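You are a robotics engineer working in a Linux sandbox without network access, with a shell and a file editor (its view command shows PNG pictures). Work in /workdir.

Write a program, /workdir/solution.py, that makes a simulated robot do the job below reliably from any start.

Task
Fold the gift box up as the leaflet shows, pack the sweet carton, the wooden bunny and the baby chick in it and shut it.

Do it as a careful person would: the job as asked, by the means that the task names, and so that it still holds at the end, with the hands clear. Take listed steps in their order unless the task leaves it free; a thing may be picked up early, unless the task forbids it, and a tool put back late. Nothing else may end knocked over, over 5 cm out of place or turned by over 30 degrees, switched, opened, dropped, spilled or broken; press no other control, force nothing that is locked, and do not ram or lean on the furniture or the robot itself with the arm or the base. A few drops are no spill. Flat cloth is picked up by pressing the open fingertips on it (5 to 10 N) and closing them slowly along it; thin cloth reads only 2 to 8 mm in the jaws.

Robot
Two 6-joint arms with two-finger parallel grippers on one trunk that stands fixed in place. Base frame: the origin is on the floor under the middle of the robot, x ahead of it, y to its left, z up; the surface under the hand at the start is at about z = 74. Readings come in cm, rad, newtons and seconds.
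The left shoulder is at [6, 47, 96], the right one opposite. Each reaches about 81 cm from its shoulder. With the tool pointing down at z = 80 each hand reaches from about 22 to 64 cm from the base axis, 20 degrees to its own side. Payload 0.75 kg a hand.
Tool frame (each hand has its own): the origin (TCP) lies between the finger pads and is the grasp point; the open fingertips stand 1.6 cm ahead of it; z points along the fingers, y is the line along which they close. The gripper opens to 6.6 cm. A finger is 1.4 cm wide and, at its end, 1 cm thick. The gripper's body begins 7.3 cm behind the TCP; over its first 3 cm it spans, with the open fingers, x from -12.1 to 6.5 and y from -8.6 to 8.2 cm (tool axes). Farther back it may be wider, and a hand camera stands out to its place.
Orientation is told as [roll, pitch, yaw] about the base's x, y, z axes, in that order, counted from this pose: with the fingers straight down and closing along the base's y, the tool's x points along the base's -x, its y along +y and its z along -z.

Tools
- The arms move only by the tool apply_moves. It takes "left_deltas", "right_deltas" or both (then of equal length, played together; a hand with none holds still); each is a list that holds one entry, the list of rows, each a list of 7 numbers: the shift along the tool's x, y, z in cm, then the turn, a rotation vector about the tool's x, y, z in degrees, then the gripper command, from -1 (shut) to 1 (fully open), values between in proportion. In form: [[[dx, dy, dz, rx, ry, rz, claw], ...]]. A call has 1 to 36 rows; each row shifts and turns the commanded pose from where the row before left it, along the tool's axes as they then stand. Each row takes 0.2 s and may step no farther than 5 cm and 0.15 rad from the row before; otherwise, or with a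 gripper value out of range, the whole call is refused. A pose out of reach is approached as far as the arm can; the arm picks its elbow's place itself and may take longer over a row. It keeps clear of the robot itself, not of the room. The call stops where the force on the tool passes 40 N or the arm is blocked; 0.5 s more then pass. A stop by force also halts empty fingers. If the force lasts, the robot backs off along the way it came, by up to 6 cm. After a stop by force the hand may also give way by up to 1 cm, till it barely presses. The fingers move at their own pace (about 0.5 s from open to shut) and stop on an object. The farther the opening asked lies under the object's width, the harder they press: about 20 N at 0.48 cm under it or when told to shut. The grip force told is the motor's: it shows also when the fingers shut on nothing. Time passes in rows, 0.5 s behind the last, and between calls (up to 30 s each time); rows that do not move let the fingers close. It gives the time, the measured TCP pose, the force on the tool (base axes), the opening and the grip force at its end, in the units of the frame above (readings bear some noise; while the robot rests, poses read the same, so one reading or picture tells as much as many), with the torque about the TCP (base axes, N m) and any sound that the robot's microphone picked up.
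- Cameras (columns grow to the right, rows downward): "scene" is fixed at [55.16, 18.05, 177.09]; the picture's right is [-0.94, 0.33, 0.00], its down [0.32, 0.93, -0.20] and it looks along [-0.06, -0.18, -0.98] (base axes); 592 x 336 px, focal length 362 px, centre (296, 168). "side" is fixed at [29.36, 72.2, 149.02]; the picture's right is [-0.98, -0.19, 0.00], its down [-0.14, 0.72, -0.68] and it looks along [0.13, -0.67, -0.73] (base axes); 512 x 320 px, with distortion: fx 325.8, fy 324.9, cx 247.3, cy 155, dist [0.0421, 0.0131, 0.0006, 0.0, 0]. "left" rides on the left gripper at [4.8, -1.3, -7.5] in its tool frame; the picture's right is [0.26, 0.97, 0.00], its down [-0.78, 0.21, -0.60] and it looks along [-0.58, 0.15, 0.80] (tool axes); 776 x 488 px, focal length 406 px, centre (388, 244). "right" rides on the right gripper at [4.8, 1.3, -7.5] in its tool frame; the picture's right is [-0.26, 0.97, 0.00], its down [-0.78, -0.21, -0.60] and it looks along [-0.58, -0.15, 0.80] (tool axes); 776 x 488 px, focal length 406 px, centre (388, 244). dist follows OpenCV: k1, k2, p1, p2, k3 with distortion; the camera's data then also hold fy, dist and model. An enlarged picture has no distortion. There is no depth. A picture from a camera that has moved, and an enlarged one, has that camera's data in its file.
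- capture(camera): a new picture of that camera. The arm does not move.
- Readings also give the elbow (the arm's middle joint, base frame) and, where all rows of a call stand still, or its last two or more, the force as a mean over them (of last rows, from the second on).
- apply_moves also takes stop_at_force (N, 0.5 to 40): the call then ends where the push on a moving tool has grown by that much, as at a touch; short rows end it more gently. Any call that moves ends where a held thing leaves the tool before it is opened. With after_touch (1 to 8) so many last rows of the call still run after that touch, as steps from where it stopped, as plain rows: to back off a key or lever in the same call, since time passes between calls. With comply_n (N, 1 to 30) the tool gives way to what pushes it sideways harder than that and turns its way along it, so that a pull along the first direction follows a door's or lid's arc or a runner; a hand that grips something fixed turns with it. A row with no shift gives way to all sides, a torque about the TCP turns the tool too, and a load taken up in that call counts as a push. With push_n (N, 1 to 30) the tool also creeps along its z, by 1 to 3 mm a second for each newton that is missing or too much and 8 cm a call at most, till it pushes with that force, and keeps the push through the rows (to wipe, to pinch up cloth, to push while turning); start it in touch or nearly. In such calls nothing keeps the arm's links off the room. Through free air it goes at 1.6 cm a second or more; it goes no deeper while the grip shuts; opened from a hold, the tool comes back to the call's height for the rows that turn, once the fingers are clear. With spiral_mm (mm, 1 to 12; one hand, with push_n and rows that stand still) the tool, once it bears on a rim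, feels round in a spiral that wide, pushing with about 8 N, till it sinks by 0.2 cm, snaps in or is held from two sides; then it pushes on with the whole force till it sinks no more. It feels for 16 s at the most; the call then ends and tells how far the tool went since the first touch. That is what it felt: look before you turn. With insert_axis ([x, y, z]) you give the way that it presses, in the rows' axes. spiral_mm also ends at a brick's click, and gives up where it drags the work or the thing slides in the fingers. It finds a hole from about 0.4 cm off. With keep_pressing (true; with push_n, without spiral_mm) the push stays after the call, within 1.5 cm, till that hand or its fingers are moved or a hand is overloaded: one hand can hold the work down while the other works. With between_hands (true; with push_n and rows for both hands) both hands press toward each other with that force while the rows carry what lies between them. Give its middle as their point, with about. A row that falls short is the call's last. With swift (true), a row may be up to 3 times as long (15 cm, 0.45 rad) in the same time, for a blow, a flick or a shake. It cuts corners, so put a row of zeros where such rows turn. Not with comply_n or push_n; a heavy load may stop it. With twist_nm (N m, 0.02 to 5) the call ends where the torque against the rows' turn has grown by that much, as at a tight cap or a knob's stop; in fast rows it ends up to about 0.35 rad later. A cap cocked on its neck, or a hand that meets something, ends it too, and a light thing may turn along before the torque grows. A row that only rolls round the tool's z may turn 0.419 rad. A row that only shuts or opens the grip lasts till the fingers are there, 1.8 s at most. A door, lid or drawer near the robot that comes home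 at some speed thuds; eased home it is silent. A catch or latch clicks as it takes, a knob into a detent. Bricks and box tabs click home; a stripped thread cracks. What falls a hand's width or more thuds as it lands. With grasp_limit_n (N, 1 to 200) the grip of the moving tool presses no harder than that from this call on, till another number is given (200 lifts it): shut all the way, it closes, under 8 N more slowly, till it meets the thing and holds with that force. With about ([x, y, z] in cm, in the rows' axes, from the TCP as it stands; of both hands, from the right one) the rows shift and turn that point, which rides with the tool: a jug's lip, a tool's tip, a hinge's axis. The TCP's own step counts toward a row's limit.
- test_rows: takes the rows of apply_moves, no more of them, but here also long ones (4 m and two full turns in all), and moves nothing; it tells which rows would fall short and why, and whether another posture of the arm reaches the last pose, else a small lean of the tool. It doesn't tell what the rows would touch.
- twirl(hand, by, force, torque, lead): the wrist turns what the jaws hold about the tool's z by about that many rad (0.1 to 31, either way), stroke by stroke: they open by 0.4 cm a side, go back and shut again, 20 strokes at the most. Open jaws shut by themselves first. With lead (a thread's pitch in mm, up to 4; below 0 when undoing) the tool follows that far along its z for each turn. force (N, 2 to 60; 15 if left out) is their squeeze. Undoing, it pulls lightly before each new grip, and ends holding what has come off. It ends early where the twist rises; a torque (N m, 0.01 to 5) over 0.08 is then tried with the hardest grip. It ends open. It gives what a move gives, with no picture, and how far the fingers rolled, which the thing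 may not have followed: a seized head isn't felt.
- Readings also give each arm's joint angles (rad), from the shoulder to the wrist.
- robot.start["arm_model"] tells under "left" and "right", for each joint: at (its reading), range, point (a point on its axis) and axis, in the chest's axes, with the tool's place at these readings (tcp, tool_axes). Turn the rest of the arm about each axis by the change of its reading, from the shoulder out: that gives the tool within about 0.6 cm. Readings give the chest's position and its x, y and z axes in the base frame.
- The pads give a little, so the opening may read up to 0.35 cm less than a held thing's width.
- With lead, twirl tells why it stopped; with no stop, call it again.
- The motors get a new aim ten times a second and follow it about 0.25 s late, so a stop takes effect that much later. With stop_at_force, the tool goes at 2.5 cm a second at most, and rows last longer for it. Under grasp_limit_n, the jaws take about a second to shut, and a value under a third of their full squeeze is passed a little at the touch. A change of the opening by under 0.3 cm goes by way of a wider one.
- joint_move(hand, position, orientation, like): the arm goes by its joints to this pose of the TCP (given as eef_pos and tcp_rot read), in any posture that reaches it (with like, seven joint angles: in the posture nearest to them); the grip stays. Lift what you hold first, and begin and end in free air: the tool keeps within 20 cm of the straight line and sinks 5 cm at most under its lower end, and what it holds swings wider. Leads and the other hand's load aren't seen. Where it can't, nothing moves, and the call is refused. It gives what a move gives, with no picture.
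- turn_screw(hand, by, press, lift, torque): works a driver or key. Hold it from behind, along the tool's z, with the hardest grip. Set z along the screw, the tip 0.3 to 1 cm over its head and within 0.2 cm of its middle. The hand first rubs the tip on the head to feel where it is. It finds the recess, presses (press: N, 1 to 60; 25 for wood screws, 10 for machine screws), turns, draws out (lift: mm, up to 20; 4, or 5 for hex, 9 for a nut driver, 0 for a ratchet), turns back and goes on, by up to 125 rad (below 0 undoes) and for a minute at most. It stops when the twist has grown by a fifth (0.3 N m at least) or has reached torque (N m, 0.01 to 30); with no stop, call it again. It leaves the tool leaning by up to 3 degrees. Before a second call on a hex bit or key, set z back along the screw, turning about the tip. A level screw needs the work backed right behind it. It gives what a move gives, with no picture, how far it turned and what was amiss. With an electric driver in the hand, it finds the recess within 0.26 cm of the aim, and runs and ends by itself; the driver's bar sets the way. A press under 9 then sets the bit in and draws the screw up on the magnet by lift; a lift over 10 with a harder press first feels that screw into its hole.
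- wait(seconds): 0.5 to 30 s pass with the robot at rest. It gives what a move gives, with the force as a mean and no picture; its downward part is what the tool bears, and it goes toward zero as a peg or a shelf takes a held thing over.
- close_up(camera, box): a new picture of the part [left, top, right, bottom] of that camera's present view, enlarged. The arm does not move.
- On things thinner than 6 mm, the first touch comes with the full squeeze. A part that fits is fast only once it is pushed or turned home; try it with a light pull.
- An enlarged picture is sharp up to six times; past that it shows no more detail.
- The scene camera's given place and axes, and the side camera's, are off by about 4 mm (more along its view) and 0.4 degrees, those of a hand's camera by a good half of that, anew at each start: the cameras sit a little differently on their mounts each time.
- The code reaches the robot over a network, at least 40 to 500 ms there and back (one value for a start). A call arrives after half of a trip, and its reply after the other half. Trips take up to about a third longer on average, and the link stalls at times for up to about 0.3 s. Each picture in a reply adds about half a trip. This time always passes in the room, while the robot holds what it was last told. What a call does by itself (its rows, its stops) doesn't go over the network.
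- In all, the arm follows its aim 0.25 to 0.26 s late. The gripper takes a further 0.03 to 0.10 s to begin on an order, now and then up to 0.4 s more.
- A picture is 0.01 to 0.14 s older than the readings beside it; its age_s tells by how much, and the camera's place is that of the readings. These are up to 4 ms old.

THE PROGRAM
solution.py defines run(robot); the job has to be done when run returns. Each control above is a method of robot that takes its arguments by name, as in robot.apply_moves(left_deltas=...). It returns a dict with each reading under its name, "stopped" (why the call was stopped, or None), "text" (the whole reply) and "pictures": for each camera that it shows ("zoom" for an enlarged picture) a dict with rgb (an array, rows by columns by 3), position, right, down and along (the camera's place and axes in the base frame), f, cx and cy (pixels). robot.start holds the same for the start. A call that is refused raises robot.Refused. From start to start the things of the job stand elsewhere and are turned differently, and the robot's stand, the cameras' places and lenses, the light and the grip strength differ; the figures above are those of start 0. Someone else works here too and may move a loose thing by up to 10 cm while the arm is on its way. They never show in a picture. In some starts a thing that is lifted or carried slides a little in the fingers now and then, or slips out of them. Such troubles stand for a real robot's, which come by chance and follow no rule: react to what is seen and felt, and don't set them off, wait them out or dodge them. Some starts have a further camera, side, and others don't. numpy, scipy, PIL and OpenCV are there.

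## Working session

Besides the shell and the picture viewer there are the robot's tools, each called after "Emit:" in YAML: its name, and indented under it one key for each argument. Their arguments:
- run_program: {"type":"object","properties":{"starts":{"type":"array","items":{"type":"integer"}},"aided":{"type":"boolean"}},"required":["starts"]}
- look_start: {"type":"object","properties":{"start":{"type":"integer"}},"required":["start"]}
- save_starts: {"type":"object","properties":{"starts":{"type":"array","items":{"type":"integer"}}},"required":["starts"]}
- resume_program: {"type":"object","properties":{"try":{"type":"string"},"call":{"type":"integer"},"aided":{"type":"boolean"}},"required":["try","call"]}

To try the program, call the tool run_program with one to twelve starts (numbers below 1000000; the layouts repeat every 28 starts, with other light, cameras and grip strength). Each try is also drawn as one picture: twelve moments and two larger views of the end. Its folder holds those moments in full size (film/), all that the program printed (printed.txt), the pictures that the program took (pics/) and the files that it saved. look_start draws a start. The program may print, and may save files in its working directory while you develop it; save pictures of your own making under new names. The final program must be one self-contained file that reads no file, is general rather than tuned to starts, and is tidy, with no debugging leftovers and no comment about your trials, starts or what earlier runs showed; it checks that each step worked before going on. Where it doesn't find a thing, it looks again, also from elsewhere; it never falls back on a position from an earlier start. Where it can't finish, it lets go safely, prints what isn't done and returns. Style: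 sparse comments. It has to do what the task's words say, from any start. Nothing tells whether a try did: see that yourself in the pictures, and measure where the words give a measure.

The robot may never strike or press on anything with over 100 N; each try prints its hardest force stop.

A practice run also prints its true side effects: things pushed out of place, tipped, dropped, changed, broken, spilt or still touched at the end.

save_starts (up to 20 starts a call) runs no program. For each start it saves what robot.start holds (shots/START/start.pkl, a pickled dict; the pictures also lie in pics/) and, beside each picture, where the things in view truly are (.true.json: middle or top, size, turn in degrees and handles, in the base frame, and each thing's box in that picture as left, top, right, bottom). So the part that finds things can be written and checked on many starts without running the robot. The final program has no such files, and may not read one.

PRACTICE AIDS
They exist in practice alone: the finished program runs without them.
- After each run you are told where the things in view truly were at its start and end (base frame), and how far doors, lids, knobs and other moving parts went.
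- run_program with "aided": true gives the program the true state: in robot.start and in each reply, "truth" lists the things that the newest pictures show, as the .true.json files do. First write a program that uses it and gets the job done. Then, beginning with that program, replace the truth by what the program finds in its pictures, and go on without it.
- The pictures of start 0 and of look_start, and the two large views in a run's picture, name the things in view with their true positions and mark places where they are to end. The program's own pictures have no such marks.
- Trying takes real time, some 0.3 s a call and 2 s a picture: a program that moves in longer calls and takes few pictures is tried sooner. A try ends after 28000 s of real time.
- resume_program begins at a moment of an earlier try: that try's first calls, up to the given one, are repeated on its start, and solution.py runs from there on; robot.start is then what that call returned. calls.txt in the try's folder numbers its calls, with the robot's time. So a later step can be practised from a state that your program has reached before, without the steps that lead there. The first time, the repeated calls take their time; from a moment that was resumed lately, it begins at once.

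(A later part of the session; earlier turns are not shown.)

```bash
cd /workdir && ls && wc -l *.py
```

```text
__pycache__
cal1.pkl
cal1.py
cal2.py
cal3.py
cal4.py
col.py
dev.py
fake.py
fr.py
fr2.py
fr3.py
geo.py
lay.py
lg
lib0.py
m_box.py
m_cal.py
m_core.py
m_motion.py
m_plan.py
m_room.py
m_task.py
m_vision.py
old_task1.py
pics
runs
s1.py
s2.py
sheet.py
shots
sol_a.py
sol_b.py
sol_side.py
solution.py
srch.py
start0
t1.py
trk.py
tune.py
v
why.py
    46 cal1.py
    28 cal2.py
    16 cal3.py
    40 cal4.py
    19 col.py
    99 dev.py
    28 fake.py
    32 fr.py
    20 fr2.py
    23 fr3.py
    45 geo.py
    12 lay.py
    31 lib0.py
   137 m_box.py
   110 m_cal.py
   163 m_core.py
   168 m_motion.py
   103 m_plan.py
    76 m_room.py
   447 m_task.py
   141 m_vision.py
   194 old_task1.py
     4 s1.py
    14 s2.py
    10 sheet.py
    24 sol_a.py
    16 sol_b.py
    16 sol_side.py
    10 solution.py
    29 srch.py
    15 t1.py
    33 trk.py
    31 tune.py
    30 why.py
  2210 total
```

```bash
cd /workdir && cat m_core.py m_box.py m_room.py
```

```text
import math
from functools import cache, lru_cache

import cv2
import numpy as np
from scipy.ndimage import map_coordinates
from scipy.optimize import least_squares
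from scipy.spatial.transform import Rotation

TABLE = 74.0
HANDS = ("left", "right")
TIP = 1.6  # fingertips ahead of the TCP
X, Y, Z = np.eye(3)
DOWN = np.diag([-1.0, 1.0, -1.0])
JOINTS = [0, 1, 3, 4, 5, 6]
LAG = np.array([4.8, 2.8, 8.8, 3.6, 2.3, 5.6]) / 1000  # joint friction, as the angle by which a joint trails
LAG_LOADED = np.array([0.0, 1.4, 0.0, 0.0, 0.0, 0.0]) / 1000  # this and the next two: rad for each N m
GIVE = np.array([12.0, 3.5, 5.0, 40.0, 9.0, 40.0]) / 1000
SAG = np.array([0.0, 2.9, 2.0, 10.0, 8.0, 0.0]) / 1000


class Failed(Exception):
    pass


def unit(v):
    v = np.asarray(v, float)
    return v / np.linalg.norm(v, axis=-1, keepdims=True)


def rot(v):
    return cv2.Rodrigues(np.asarray(v, float))[0]


def turn(axis, degrees):
    return rot(np.asarray(axis, float) * np.radians(degrees))


def rotvec(R):
    return Rotation.from_matrix(R).as_rotvec()


def from_rpy(rpy):
    return Rotation.from_euler("xyz", rpy).as_matrix() @ DOWN


def cross(a, b):
    return np.array([a[1] * b[2] - a[2] * b[1], a[2] * b[0] - a[0] * b[2], a[0] * b[1] - a[1] * b[0]])


def tool_axes(along, closing):
    z = along / math.hypot(*along)
    x = cross(closing, z)
    x = x / math.hypot(*x)
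    return np.array([x, cross(z, x), z]).T


class Arm:
    """Kinematics of one arm. True poses are those of the fingertips, with the joints' offsets added."""

    def __init__(self, name, start):
        m = start["arm_model"][name]
        chest = np.array([0.0, 0.0, round(start["chest position"][2], 1)])
        self.name = name
        self.at = np.array(m["at"])[JOINTS]
        self.points = np.array(m["point"])[JOINTS] + chest
        self.axes = unit(np.array(m["axis"])[JOINTS])
        self.limits = np.array(m["range"])[JOINTS]
        self.R = Rotation.from_matrix(np.array(m["tool_axes"]).T).as_matrix()
        self.tip = np.array(m["tcp"]) + chest + TIP * self.R[:, 2]
        self.offset = np.zeros(6)
        self.measure()
        self.grip = 1.0
        self.read(start)
        self.reset()
        self.sent, self.lessons = (self.raw[0] + [0.15, 0.05, 0.9], DOWN), 0
        cam = start["pictures"][name]
        axes = self.raw[1].T @ np.column_stack([cam["right"], cam["down"], cam["along"]])
        self.told_mount = np.array([4.8, -1.3 if name == "left" else 1.3, -7.5 - TIP]), Rotation.from_matrix(axes).as_matrix()
        self.mount = self.told_mount

    def measure(self):
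        tip, _, P, A = self.chain(np.zeros(6))
        self.shoulder, self.sense = P[1], np.sign(A[0, 2])
        self.upper, self.fore, self.hand = (np.linalg.norm(v) for v in (P[2] - P[1], P[4] - P[2], tip - P[4]))
        self.crook = math.atan2(*(P[2] - P[1])[::2])

    def read(self, r):
        n = self.name
        R = from_rpy(r[n + "_tcp_rot"])
        self.raw = (np.array(r[n + "_eef_pos"]) + TIP * R[:, 2], R)
        self.q = self.ik(*self.raw, np.array(r[n + "_joint angles"])[JOINTS])[0]
        self.gap = r[n + "_finger_gap"]
        self.force = np.array(r[n + "_force"])

    def reset(self):
        self.sent = self.raw
        self.lead = np.zeros(6)
        self.q_goal = self.q.copy()
        self.push = np.zeros(3)

    def learn(self):
        """Corrects the reckoning of the commanded pose by where a move through free air has left the arm."""
        self.lessons += 1
        miss = np.clip(self.pose[0] - self.goal[0], -0.5, 0.5)
        self.sent = (self.sent[0] + miss * max(1 / (self.lessons + 1), 0.15), self.sent[1])

    def slack(self, q, force):
        """How far each joint trails its command, and how far it gives way under the arm's weight and that force."""
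        p, _, P, A = self.chain(q)
        masses = np.array([(P[1] + P[2]) / 2, (P[2] + P[4]) / 2, 0.6 * P[4] + 0.4 * p])
        borne = np.array([7.8, 6.9, 8.8]) * (np.arange(6)[:, None] <= [1, 2, 4])
        lever = borne @ masses - borne.sum(1)[:, None] * P
        weight = (lever[:, 0] * A[:, 1] - lever[:, 1] * A[:, 0]) / 100
        return LAG + LAG_LOADED * np.abs(weight), SAG * weight - GIVE * (np.cross(A, p - P) @ force) / 100

    def chain(self, q):
        R, t, P, A = np.eye(3), np.zeros(3), np.empty((6, 3)), np.empty((6, 3))
        for i in range(6):
            P[i], A[i] = R @ self.points[i] + t, R @ self.axes[i]
            R = R @ rot(self.axes[i] * (q[i] - self.at[i]))
            t = P[i] - R @ self.points[i]
        return R @ self.tip + t, R @ self.R, P, A

    def fk(self, q):
        return self.chain(q)[:2]

    def ik(self, p, R, q):
        q = np.array(q, float)
        for _ in range(25):
            p0, R0, P, A = self.chain(q)
            e = np.r_[p - p0, 20 * cv2.Rodrigues(R @ R0.T)[0].ravel()]
            if np.abs(e).max() < 2e-3:
                break
            J = np.vstack([np.cross(A, p0 - P).T, 20 * A.T])
            d = J.T @ np.linalg.solve(J @ J.T + 0.05 * np.eye(6), e)
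            q = np.clip(q + d * min(1.0, 0.4 / np.abs(d).max()), *self.limits.T)
        return q, np.abs(e).max()

    def posture(self, p, R):
        """Joint angles for this pose with the elbow up and the wrist bent down, how far it is out of reach, and the elbow."""
        x, y, z = p - self.hand * R[:, 2] - self.shoulder
        r, heading, a, b = math.hypot(x, y), math.atan2(y, x), self.upper, self.fore
        bend = math.acos(min(max((r * r + z * z - a * a - b * b) / (2 * a * b), -1), 1))
        rise = math.atan2(r, z) - math.atan2(b * math.sin(bend), a + b * math.cos(bend))
        ch, sh, c, s = math.cos(heading), math.sin(heading), math.cos(rise + bend), math.sin(rise + bend)
        W = np.array([[ch * c, sh * c, -s], [-sh, ch, 0], [ch * s, sh * s, c]]) @ R
        q = np.array([self.sense * heading, rise - self.crook, bend + self.crook, self.sense * math.atan2(W[1, 2], W[0, 2]),
                      math.acos(min(W[2, 2], 1)), self.sense * math.atan2(W[2, 1], -W[2, 0])])
        elbow = self.shoulder + a * np.array([ch * math.sin(rise), sh * math.sin(rise), math.cos(rise)])
        return q, max(math.hypot(r, z) - a - b, 0), elbow

    @property
    def pose(self):
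        return self.fk(self.q + self.offset)

    @property
    def goal(self):
        return self.fk(self.q_goal + self.offset)

    def camera(self, q=None):
        p, R = self.fk((self.q if q is None else q) + self.offset)
        return p + R @ self.mount[0], R @ self.mount[1]
from m_core import *

# ---------------------------------------------------------------- the box
# Box frame: origin under the middle of the floor, x toward the lid, y to the left; z = 0 is the card's mid-plane.
CARD = 0.2
LONG, WIDE, HIGH = 9.07, 5.35, 6.0
LID_AT, TUCK_AT, EAR_AT, WING_AT, TOP_AT, INNER_AT = 11.35, 21.83, 8.85, 8.27, 15.07, 15.57


def mirrored(half):
    return half + [(x, -y) for x, y in half[::-1]]


def box_panels():
    """name: (parent, point on the crease, its axis, outline in the flat blank)"""
    panels = {
        "floor": (None, (0, 0), Z, mirrored([(WIDE, LONG), (-WIDE, LONG)])),
        "front": ("floor", (-WIDE, 0), Y, mirrored([(-10.24, 0.2), (-10.55, 0.8), (-11.33, 1.1), (-11.33, EAR_AT), (-WIDE, EAR_AT)])),
        "back": ("floor", (WIDE, 0), -Y, mirrored([(LID_AT, EAR_AT), (WIDE, EAR_AT)])),
        "lid": ("back", (LID_AT, 0), -Y, mirrored([(TUCK_AT, WING_AT), (LID_AT, WING_AT)])),
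        "tuck": ("lid", (TUCK_AT, 0), -Y, mirrored([(27.26, 5.62), (27.1, 6.48), (26.62, 7.18), (25.92, 7.66), (25.06, 7.84), (TUCK_AT, 7.84)])),
    }
    ear = [(11.17, EAR_AT), (11.0, 11.32), (9.57, 13.78), (5.97, 13.78), (5.58, 13.42), (5.58, EAR_AT)]
    wing = [(21.34, WING_AT), (19.49, 13.44), (15.94, 13.44), (14.63, 12.55), (13.51, 11.65), (12.62, 10.76), (12.03, 9.87), (11.7, 9.0), (11.58, WING_AT)]
    sides = [
        ("front ear", "front", EAR_AT, [(-x, y) for x, y in ear]),
        ("back ear", "back", EAR_AT, ear),
        ("wing", "lid", WING_AT, wing),
        ("outer", "floor", LONG, [(5.44, LONG), (5.44, TOP_AT), (-5.44, TOP_AT), (-5.44, LONG)]),
        ("top", "outer", TOP_AT, [(5.1, TOP_AT), (5.1, INNER_AT), (-5.1, INNER_AT), (-5.1, TOP_AT)]),
        ("inner", "top", INNER_AT, [(5.1, INNER_AT), (4.85, 21.38), (3.9, 21.38), (3.7, 21.58), (1.95, 21.58), (1.75, 21.38), (-1.75, 21.38),
                                    (-1.95, 21.58), (-3.7, 21.58), (-3.9, 21.38), (-4.85, 21.38), (-5.1, INNER_AT)]),
    ]
    for side, s in zip(HANDS, (1, -1)):
        for name, parent, at, outline in sides:
            parent = parent if parent in panels else f"{side} {parent}"
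            panels[f"{side} {name}"] = (parent, (0, s * at), s * X, [(x, s * y) for x, y in outline])
    return panels


PANELS = box_panels()
NAMES = list(PANELS)
INDEX = {name: i for i, name in enumerate(NAMES)}
GRID = 20  # cells a cm in the map of the flat blank


def flat_map():
    labels = np.full((44 * GRID, 48 * GRID), -1, np.int32)
    for i, (_, _, _, outline) in enumerate(PANELS.values()):
        corners = ((np.array(outline) + [14, 24]) * GRID - 0.5)[:, ::-1]
        cv2.fillPoly(labels, [np.round(corners * 16).astype(np.int32)], i, shift=4)
    return labels


LABELS = flat_map()


def label_at(x, y):
    i = np.clip(((x + 14) * GRID).astype(int), 0, LABELS.shape[0] - 1)
    j = np.clip(((y + 24) * GRID).astype(int), 0, LABELS.shape[1] - 1)
    return LABELS[i, j]


def edge_samples(step=0.45):
    """Points along the panels' edges: panel, place, direction and outward normal, in the flat blank."""
    out = []
    for i, (_, _, _, outline) in enumerate(PANELS.values()):
        poly = np.c_[outline, np.zeros(len(outline))]
        sign = np.sign(np.cross(poly, np.roll(poly, -1, 0))[:, 2].sum())
        for a, b in zip(poly, np.roll(poly, -1, 0)):
            length = np.linalg.norm(b - a)
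            n = int((length - 0.4) / step)
            for s in 0.2 + (np.arange(n) + 0.5) / max(n, 1) * (length - 0.4):
                t = (b - a) / length
                out.append((i, a + s * t, t, sign * np.cross(t, Z)))
    return [np.array(column) for column in zip(*out)]


EDGE_PANEL, EDGE_AT, EDGE_ALONG, EDGE_OUT = edge_samples()


class Box:
    """state: x, y, yaw, then the fold of each crease; angles in degrees."""

    def __init__(self, state):
        self.state = np.array(state, float)
        n = len(NAMES)
        self.R, self.t = np.empty((n, 3, 3)), np.empty((n, 3))
        self.R[0], self.t[0] = turn(Z, state[2]), [state[0], state[1], TABLE + CARD / 2]
        for i in range(1, n):
            parent, at, axis, _ = PANELS[NAMES[i]]
            k, at = INDEX[parent], np.array([*at, 0.0])
            self.R[i] = self.R[k] @ turn(axis, state[2 + i])
            self.t[i] = self.t[k] + (self.R[k] - self.R[i]) @ at

    def __getitem__(self, name):
        return self.state[2 + INDEX[name]]

    def folded(self, folds):
        state = self.state.copy()
        for name, angle in folds.items():
            state[2 + INDEX[name]] = angle
        return box_of(tuple(state))

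    def point(self, p, panel="floor"):
        i = INDEX[panel]
        return np.asarray(p, float) @ self.R[i].T + self.t[i]

    def vector(self, v, panel="floor"):
        return np.asarray(v, float) @ self.R[INDEX[panel]].T

    def local(self, p, panel="floor"):
        i = INDEX[panel]
        return (np.asarray(p, float) - self.t[i]) @ self.R[i]

    def edges(self, k, lift):
        R = self.R[EDGE_PANEL[k]]
        return np.einsum("nij,nj->ni", R, EDGE_AT[k]) + R[:, :, 2] * lift[:, None] + self.t[EDGE_PANEL[k]]

    def cast(self, origin, rays, panels=None):
        """The first panel that each ray meets (-1 for none) and how far along the ray it lies."""
        label, depth = np.full(len(rays), -1), np.full(len(rays), np.inf)
        for i in range(len(NAMES)) if panels is None else panels:
            o, d = (origin - self.t[i]) @ self.R[i], rays @ self.R[i]
            s = np.clip(-o[2] / (d[:, 2] + 1e-12), -1e4, 1e4)
            hit = (label_at(o[0] + s * d[:, 0], o[1] + s * d[:, 1]) == i) & (s > 0) & (s < depth)
            label[hit], depth[hit] = i, s[hit]
        return label, depth


@lru_cache(500)
def box_of(state):
    return Box(state)


def flat_box(x, y, yaw):
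    return Box(np.r_[x, y, yaw, np.zeros(len(NAMES) - 1)])
from m_box import *

# ---------------------------------------------------------------- clearance
PLATFORM_EDGE, PLATFORM_TOP = 17.0, 83.0


def gap_of(grip):
    return 3.3 * (grip + 1)


def grip_of(gap):
    return gap / 3.3 - 1


@cache
def hand_blocks(grip, loaded=False):
    """The gripper's half y > 0 as blocks in the frame of its fingertips: middles and half sizes. The first four are a finger."""
    g = gap_of(grip) / 2
    spans = [(-w, w, g, g + t, near, far) for w, t, near, far in [(0.7, 1.0, 0, 2.5), (1.5, 1.6, 2.5, 4.5), (2.6, 2.5, 4.5, 7), (3.0, 2.5, 7, 9)]]
    spans += [(-3, 3, -8.6, 8.6, 8.9, 12), (3, 6.5, -3, 3, 8.5, 11.5), (-12.3, -3, -2.8, 2.8, 10.5, 16), (-3.2, 3.2, -3.5, 3.5, 12, 24)]
    spans += [(-3.3, 3.3, -g, g, -0.5, 1.5)] * loaded
    spans = np.array(spans, np.float32).reshape(-1, 3, 2) * np.float32([[1], [1], [-1]])
    return spans.mean(2), np.abs(spans[:, :, 1] - spans[:, :, 0]) / 2


@cache
def hand_points(grip):
    points = []
    for middle, half in zip(*hand_blocks(grip)):
        grid = np.stack(np.meshgrid(*[np.linspace(-1, 1, 2 + int(h)) for h in half]), -1).reshape(-1, 3)
        points.append(middle + grid[np.abs(grid).max(1) == 1] * half)
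    points = np.concatenate(points)
    points = points[points[:, 1] >= 0]
    return np.r_[points, points * [1, -1, 1]]


def panel_points():
    x, y = (a.ravel() for a in np.meshgrid(np.arange(-10.5, 28, 1.5), np.arange(-21, 22, 1.5)))
    label = label_at(x, y)
    return np.r_[label[label >= 0], EDGE_PANEL[::2]], np.r_[np.c_[x, y, 0 * x][label >= 0], EDGE_AT[::2]]


SPOT_PANEL, SPOT_AT = panel_points()


def box_cloud(box, touched=()):
    """Points on the card, each with the first block of the hand that has to keep off it."""
    first = np.where(np.isin(SPOT_PANEL, [INDEX[name] for name in touched]), 3, 0)
    return np.c_[np.einsum("nij,nj->ni", box.R[SPOT_PANEL], SPOT_AT) + box.t[SPOT_PANEL], first].astype(np.float32)


def arm_cloud(arm, p, R, grip):
    elbow, wrist = arm.posture(p, R)[2], p - arm.hand * R[:, 2]
    ring = 3.2 * np.array([(np.cos(a), np.sin(a), 0) for a in np.arange(8) * np.pi / 4]) @ tool_axes(wrist - elbow, Z + 0.01 * X).T
    points = np.r_[hand_points(grip) @ R.T + p, (np.linspace(elbow, wrist, 12)[:, None] + ring).reshape(-1, 3)]
    return np.c_[points, np.zeros(len(points))].astype(np.float32)


def clearance(arm, p, R, grip, cloud, elbow, loaded=False):
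    """How near the hand and the forearm come to these points and the platform, and the hand behind its tips to the table."""
    middle, half = hand_blocks(grip, loaded)
    local = np.float32(R.T) @ cloud[:, :3].T - np.float32(R.T @ p)[:, None]
    x, y, z = local
    close = x * x + y * y + (z + 11) ** 2 < 280
    d = np.abs(np.array([x[close], np.abs(y[close]), z[close]]) - middle[:, :, None]) - half[:, :, None]
    d = np.sqrt((np.maximum(d, 0) ** 2).sum(1)) + np.minimum(d.max(1), 0)
    near = d[np.arange(len(d))[:, None] >= cloud[close, 3]].min(initial=5.0)
    low = p + (middle * [1, 0, 1]) @ R.T - (half + middle * Y) @ np.abs(R.T)
    near = min(near, low[1:, 2].min() - TABLE)
    if (np.maximum(low[:, 0] - PLATFORM_EDGE, low[:, 2] - PLATFORM_TOP) < 2).any():
        out = hand_points(grip) @ R.T + p - [PLATFORM_EDGE, 0, PLATFORM_TOP]
        near = min(near, np.maximum(out[:, 0], out[:, 2]).min())
    link = np.float32(R.T @ (elbow - p) + arm.hand * Z)
    z = z + np.float32(arm.hand)
    t = np.clip((x * link[0] + y * link[1] + z * link[2]) / (link @ link), 0, 1)
    return float(min(near, np.sqrt(((x - t * link[0]) ** 2 + (y - t * link[1]) ** 2 + (z - t * link[2]) ** 2).min(initial=1e4)) - 4.0))
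```

```bash
cd /workdir && cat m_motion.py m_plan.py
```

```text
from m_room import *
from dev import log

# ---------------------------------------------------------------- motion
OTHER = {"left": "right", "right": "left"}
SIDE = {"left": 1, "right": -1}


def way(p=None, R=None, grip=None, push=(0, 0, 0), speed=None):
    """A waypoint: the fingertips' place, the tool's axes, the grip, the force that the tool is to exert, and cm/s."""
    return p, R, grip, np.asarray(push, float), speed


def park_pose(h):
    return np.array([30, SIDE[h] * 48, 100.0]), turn(Z, -SIDE[h] * 20) @ DOWN


class Motion:
    def __init__(self, robot):
        self.robot = robot
        self.arms = {h: Arm(h, robot.start) for h in HANDS}
        self.reply = robot.start
        self.box = None
        self.holding = {}
        self.clicks = 0
        self.things = np.zeros((0, 4), np.float32)

    def call(self, name, **args):
        r = self.reply = getattr(self.robot, name)(**args)
        if "left_eef_pos" in r:
            for arm in self.arms.values():
                arm.read(r)
        self.clicks += r["text"].count("click")
        return r

    def steps(self, arm, points, start=None):
        """Cuts waypoints into one step (true joint angles, grip, force) for each row."""
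        q, grip, push = start or (arm.q_goal + arm.offset, arm.grip, arm.push)
        a = (*arm.fk(q), grip, push, 15)
        out = []
        for w in points:
            b = [old if new is None else new for old, new in zip(a, way(*w))]
            v = rotvec(b[1] @ a[1].T)
            n = max(1, int(np.ceil(max(np.linalg.norm(b[0] - a[0]) / (0.2 * b[4]), np.linalg.norm(v) / 0.1, np.linalg.norm(b[3] - a[3]) / 9) - 1e-3)))
            for t in np.arange(1, n + 1) / n:
                q, miss = arm.ik(a[0] + (b[0] - a[0]) * t, rot(v * t) @ a[1], q)
                if miss > 0.05:
                    raise Failed(f"the {arm.name} hand can't reach {np.round(b[0], 1)}")
                out.append((q, a[2] + (b[2] - a[2]) * t, a[3] + (b[3] - a[3]) * t))
            a = b
        return out

    def rows(self, arm, steps):
        rows, states = [], []
        q0, (p0, R0), lead, jaws = arm.q_goal, arm.sent, arm.lead, arm.grip
        for q, grip, push in steps:
            q = q - arm.offset
            lag, sag = arm.slack(q, push)
            lead = np.clip(lead + 5 * (q - q0), -lag, lag)
            p, R = arm.fk(q + lead - sag)
            shift, v = R0.T @ (p - TIP * R[:, 2] - p0) + TIP * Z, rotvec(R0.T @ R)
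            shift, v = shift / max(1, np.linalg.norm(shift) / 4.95), v / max(1, np.linalg.norm(v) / 0.148)
            R = R0 @ rot(v)
            p = p0 + R0 @ (shift - TIP * Z) + TIP * R[:, 2]
            if abs(grip - jaws) > 0.1 or abs(grip) > 0.999:
                jaws = float(np.clip(grip, -1, 1))
            rows.append([*map(float, shift), *map(float, np.degrees(v)), jaws])
            q0, p0, R0 = q, p, R
            states.append((q, lead, (p, R), jaws, push))
        return rows, states

    def play(self, plans, **args):
        """Gives why the move stopped, or None."""
        n = max(map(len, plans.values()))
        plans = {h: self.rows(self.arms[h], s + s[-1:] * (n - len(s))) for h, s in plans.items()}
        for i in range(0, n, 36):
            r = self.call("apply_moves", **{h + "_deltas": [rows[i:i + 36]] for h, (rows, _) in plans.items()}, **args)
            for h, (_, states) in plans.items():
                arm = self.arms[h]
                arm.q_goal, arm.lead, arm.sent, arm.grip, arm.push = states[min(i + 36, n) - 1]
            self.robot.__dict__.setdefault('moves', []).append({h: (self.arms[h].q.copy(), states[:min(i + 36, n)], self.arms[h].force, r["stopped"]) for h, (_, states) in plans.items()})
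            if r["stopped"]:
                for arm in self.arms.values():
                    arm.reset()
                return r["stopped"]
            if short := [h for h in plans if f"{h} hand out of reach" in r["text"]]:
                for h in short:
                    self.arms[h].reset()
                raise Failed(f"the {short[0]} hand fell short")
        return None

    def move(self, h, *points, **args):
        return self.play({h: self.steps(self.arms[h], points)}, **args)

    def obstacles(self, h):
        other = self.arms[OTHER[h]]
        return np.concatenate([self.things, arm_cloud(other, *other.goal, other.grip)] + ([box_cloud(self.box)] if self.box else []))

    def swing(self, arm, q0, q1, grip):
        """Steps from one posture to another, by the joints."""
        t = np.linspace(0, 1, 30)
        poses = [arm.fk(q0 + (q1 - q0) * s) for s in t]
        cost = np.cumsum([0] + [max(np.linalg.norm(b[0] - a[0]) / 4.0, np.linalg.norm(rotvec(b[1] @ a[1].T)) / 0.12, np.abs(q1 - q0).max() / 29 / 0.2)
                                for a, b in zip(poses, poses[1:])]) + 1e-6 * t
        marks = np.r_[np.linspace(0, cost[-1], 2 + int(cost[-1]))[1:-1], np.maximum(cost[-1] - np.array([0.35, 0.08]), cost[-1] * 0.6), cost[-1]]
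        return [(q0 + (q1 - q0) * s, grip, np.zeros(3)) for s in np.interp(np.sort(marks), cost, t)]

    def route(self, h, p, R, grip, load=0):
        """Steps through free air to that pose, by the first of some detours that keeps clear of everything."""
        arm = self.arms[h]
        cloud = self.obstacles(h)
        q0, (q1, miss) = arm.q_goal + arm.offset, arm.ik(p, R, arm.posture(p, R)[0])
        if miss > 0.02:
            raise Failed(f"the {h} hand can't reach {np.round(p, 1)}")

        def room_at(q):
            tip, axes, P, _ = arm.chain(q)
            return min(clearance(arm, tip, axes, grip_of(load) if load else grip, cloud, P[2], load > 0), tip[2] - TABLE), tip

        ends = [(q0, *arm.fk(q0)), (q1, p, R)]
        room = [min(room_at(q)[0], 2.0) - 0.1 for q, _, _ in ends]
        rng = np.random.default_rng(0)
        # a detour leads from either end back along the tool, to the hand's own side, up and toward the robot
        detours = [(0, 0, 0, 0), (0, 0, 6, 0), (6, 0, 0, 0), (5, 0, 8, 0), (10, 0, 0, 0), (0, 10, 6, 0), (3, 12, 5, 4), (5, 0, 16, 0), (6, 14, 12, 0), (6, 22, 16, 0)]
        detours = [np.array([d, d]) for d in detours]
        best = (-np.inf, None, None)
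        for i in range(70):
            detour = detours[i] if i < len(detours) else best[2] + rng.normal(size=(2, 4)) * [3, 6, 4, 3] * (rng.random((2, 4)) < 0.5)
            vias = [arm.ik(e - back * A[:, 2] + [-near, SIDE[h] * aside, up], A, q)[0] for (q, e, A), (back, aside, up, near) in zip(ends, detour) if i]
            path = [q0, *vias, q1]
            legs = [self.swing(arm, a, b, grip) for a, b in zip(path, path[1:])]
            steps = [s for leg in legs[:-1] for s in leg[:-3] + leg[-1:]] + legs[-1]
            margin = np.inf
            for q, _, _ in steps:
                near, tip = room_at(q)
                need = min(2.0, *(r + 0.25 * np.linalg.norm(tip - e[1]) for r, e in zip(room, ends)))
                margin = min(margin, near - need)
                if margin < best[0]:
                    break
            if margin > best[0]:
                best = (margin, steps, detour)
            if best[0] > -0.02 * i:
                break
        if i > 9: log('   route', h, i, round(best[0], 1), best[2].round(0).tolist())
        if best[0] < -1.2:
            raise Failed(f"the {h} hand has no free way to {np.round(p, 1)}")
        return best[1]

    def travel(self, h, p, R, grip=None, load=0):
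        arm = self.arms[h]
        if grip is not None and grip < arm.grip:
            self.play({h: [(arm.q_goal + arm.offset, grip, np.zeros(3))]})
        stopped = self.play({h: self.route(h, p, R, arm.grip if grip is None else grip, load)})
        if stopped:
            raise Failed(f"the {h} hand was stopped on its way")
        arm.learn()

    def settle(self, h, within=0.15):
        arm = self.arms[h]
        for _ in range(3):
            if np.linalg.norm(arm.pose[0] - arm.goal[0]) < within:
                break
            q, arm.q_goal = arm.q_goal + arm.offset, arm.q.copy()
            self.play({h: [(q, arm.grip, np.zeros(3))]})
            arm.learn()

    def park(self, h):
        self.travel(h, *park_pose(h))
from m_cal import *
from dev import *

# ---------------------------------------------------------------- choosing stances


def polar(angle):
    return np.cos(np.radians(angle)), np.sin(np.radians(angle))


def bear(R, n, gap=0.0):
    """How far the fingertips reach from their middle in that direction."""
    return 0.7 * abs(R[:, 0] @ n) + (1.0 + gap / 2) * abs(R[:, 1] @ n)


class Options:
    """A family of ways to do something: plan(*numbers) for numbers around the seeds."""

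    def __init__(self, plan, seeds, spread, pinch=False):
        self.plan, self.seeds, self.spread, self.pinch = plan, np.array(seeds, float), np.array(spread, float), pinch


def ease(arm, q, miss):
    """How far a posture is from the joints' limits, a stretched elbow and a straight wrist, on the scale of a clearance."""
    return min(8 * np.abs(q - arm.limits.T).min() - 1.2, 8 * (q[2] - 0.35), 10 * abs(q[4]) - 2) - 2 * miss


class Planner(Eyes):
    def at(self, h, x, y, z):
        """A place by the box, with y toward that hand's side and z from the table."""
        return self.box.point([x, SIDE[h] * y, z - CARD / 2])

    def along(self, h, x, y, z):
        return self.box.vector([x, SIDE[h] * y, z])

    def stance(self, h, ahead, out, camera):
        """Tool axes that lean toward the lid and to the hand's own side, its camera turned inward from the lid; degrees."""
        z = -unit(self.along(h, np.tan(np.radians(ahead)), np.tan(np.radians(out)), 1))
        c, s = polar(camera)
        return tool_axes(z, cross(self.along(h, c, -s, 0), z))

    def rooms(self, h, stages, held, clouds):
        """The room that the hand has at each stage, and the other hand where it holds the box meanwhile.

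        A stage is a waypoint, the box as it then stands and the panels that the fingers may touch."""
        def cloud(box, touched):
            key = (box.state.tobytes(), touched)
            if key not in clouds:
                clouds[key] = np.r_[self.things, box_cloud(box, touched)]
            return clouds[key]

        arm, other = self.arms[h], self.arms[OTHER[h]]
        rest = (*other.goal, other.grip)
        if held:
            rest, borne = held[0][:3], held[1]
            q, miss, bent = other.posture(*rest[:2])
            yield ease(other, q, miss)
        beside, before = arm_cloud(other, *rest), None
        for stage in stages:
            if stage is None:
                before = None
                continue
            point, box, touched = stage
            if point:
                q, miss, elbow = arm.posture(*point[:2])
                yield ease(arm, q, miss) if before is None or np.abs(q - before).max() < 2.5 else -2
                yield clearance(arm, *point[:3], np.r_[cloud(box, touched), beside], elbow)
                before = q
            if held:
                yield clearance(other, *rest, cloud(box, borne), bent)

    def choose(self, h, work, hold=None, tries=250):
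        """Numbers for the work and for the other hand's hold that keep well clear, and the room that they leave."""
        n, clouds, rng = len(work.spread), {}, np.random.default_rng(0)
        seeds = [np.r_[a, b] for a in work.seeds for b in (hold.seeds if hold else [[]])]
        spread = np.r_[work.spread, hold.spread if hold else []]

        def worth(option, floor=-np.inf):
            total = 0.0
            for room in self.rooms(h, work.plan(*option[:n]), hold and hold.plan(*option[n:]), clouds):
                total -= max(1.2 - room, 0) ** 2
                if total < floor:
                    break
            return total

        best = (-np.inf,)
        for score, k in sorted(((worth(seed), k) for k, seed in enumerate(seeds)), reverse=True)[:3]:
            step = np.zeros(len(spread))
            for i in range(tries):
                if score + 0.03 * step @ step > -0.15:
                    break
                trial = step + rng.normal(size=len(step)) * (rng.random(len(step)) < 3 / len(step)) * (0.8, 0.25)[i % 2]
                cost = 0.03 * trial @ trial
                if (value := worth(seeds[k] + trial * spread, score + cost) - cost) > score:
                    step, score = trial, value
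            if score > best[0]:
                best = (score, seeds[k] + step * spread)
            if best[0] > -1:
                break
        option = best[1]
        room = min(self.rooms(h, work.plan(*option[:n]), hold and hold.plan(*option[n:]), clouds))
        log('   chose', h, option.round(1), 'room %.1f score %.1f' % (room, best[0]))
        return option[:n], option[n:], room
```

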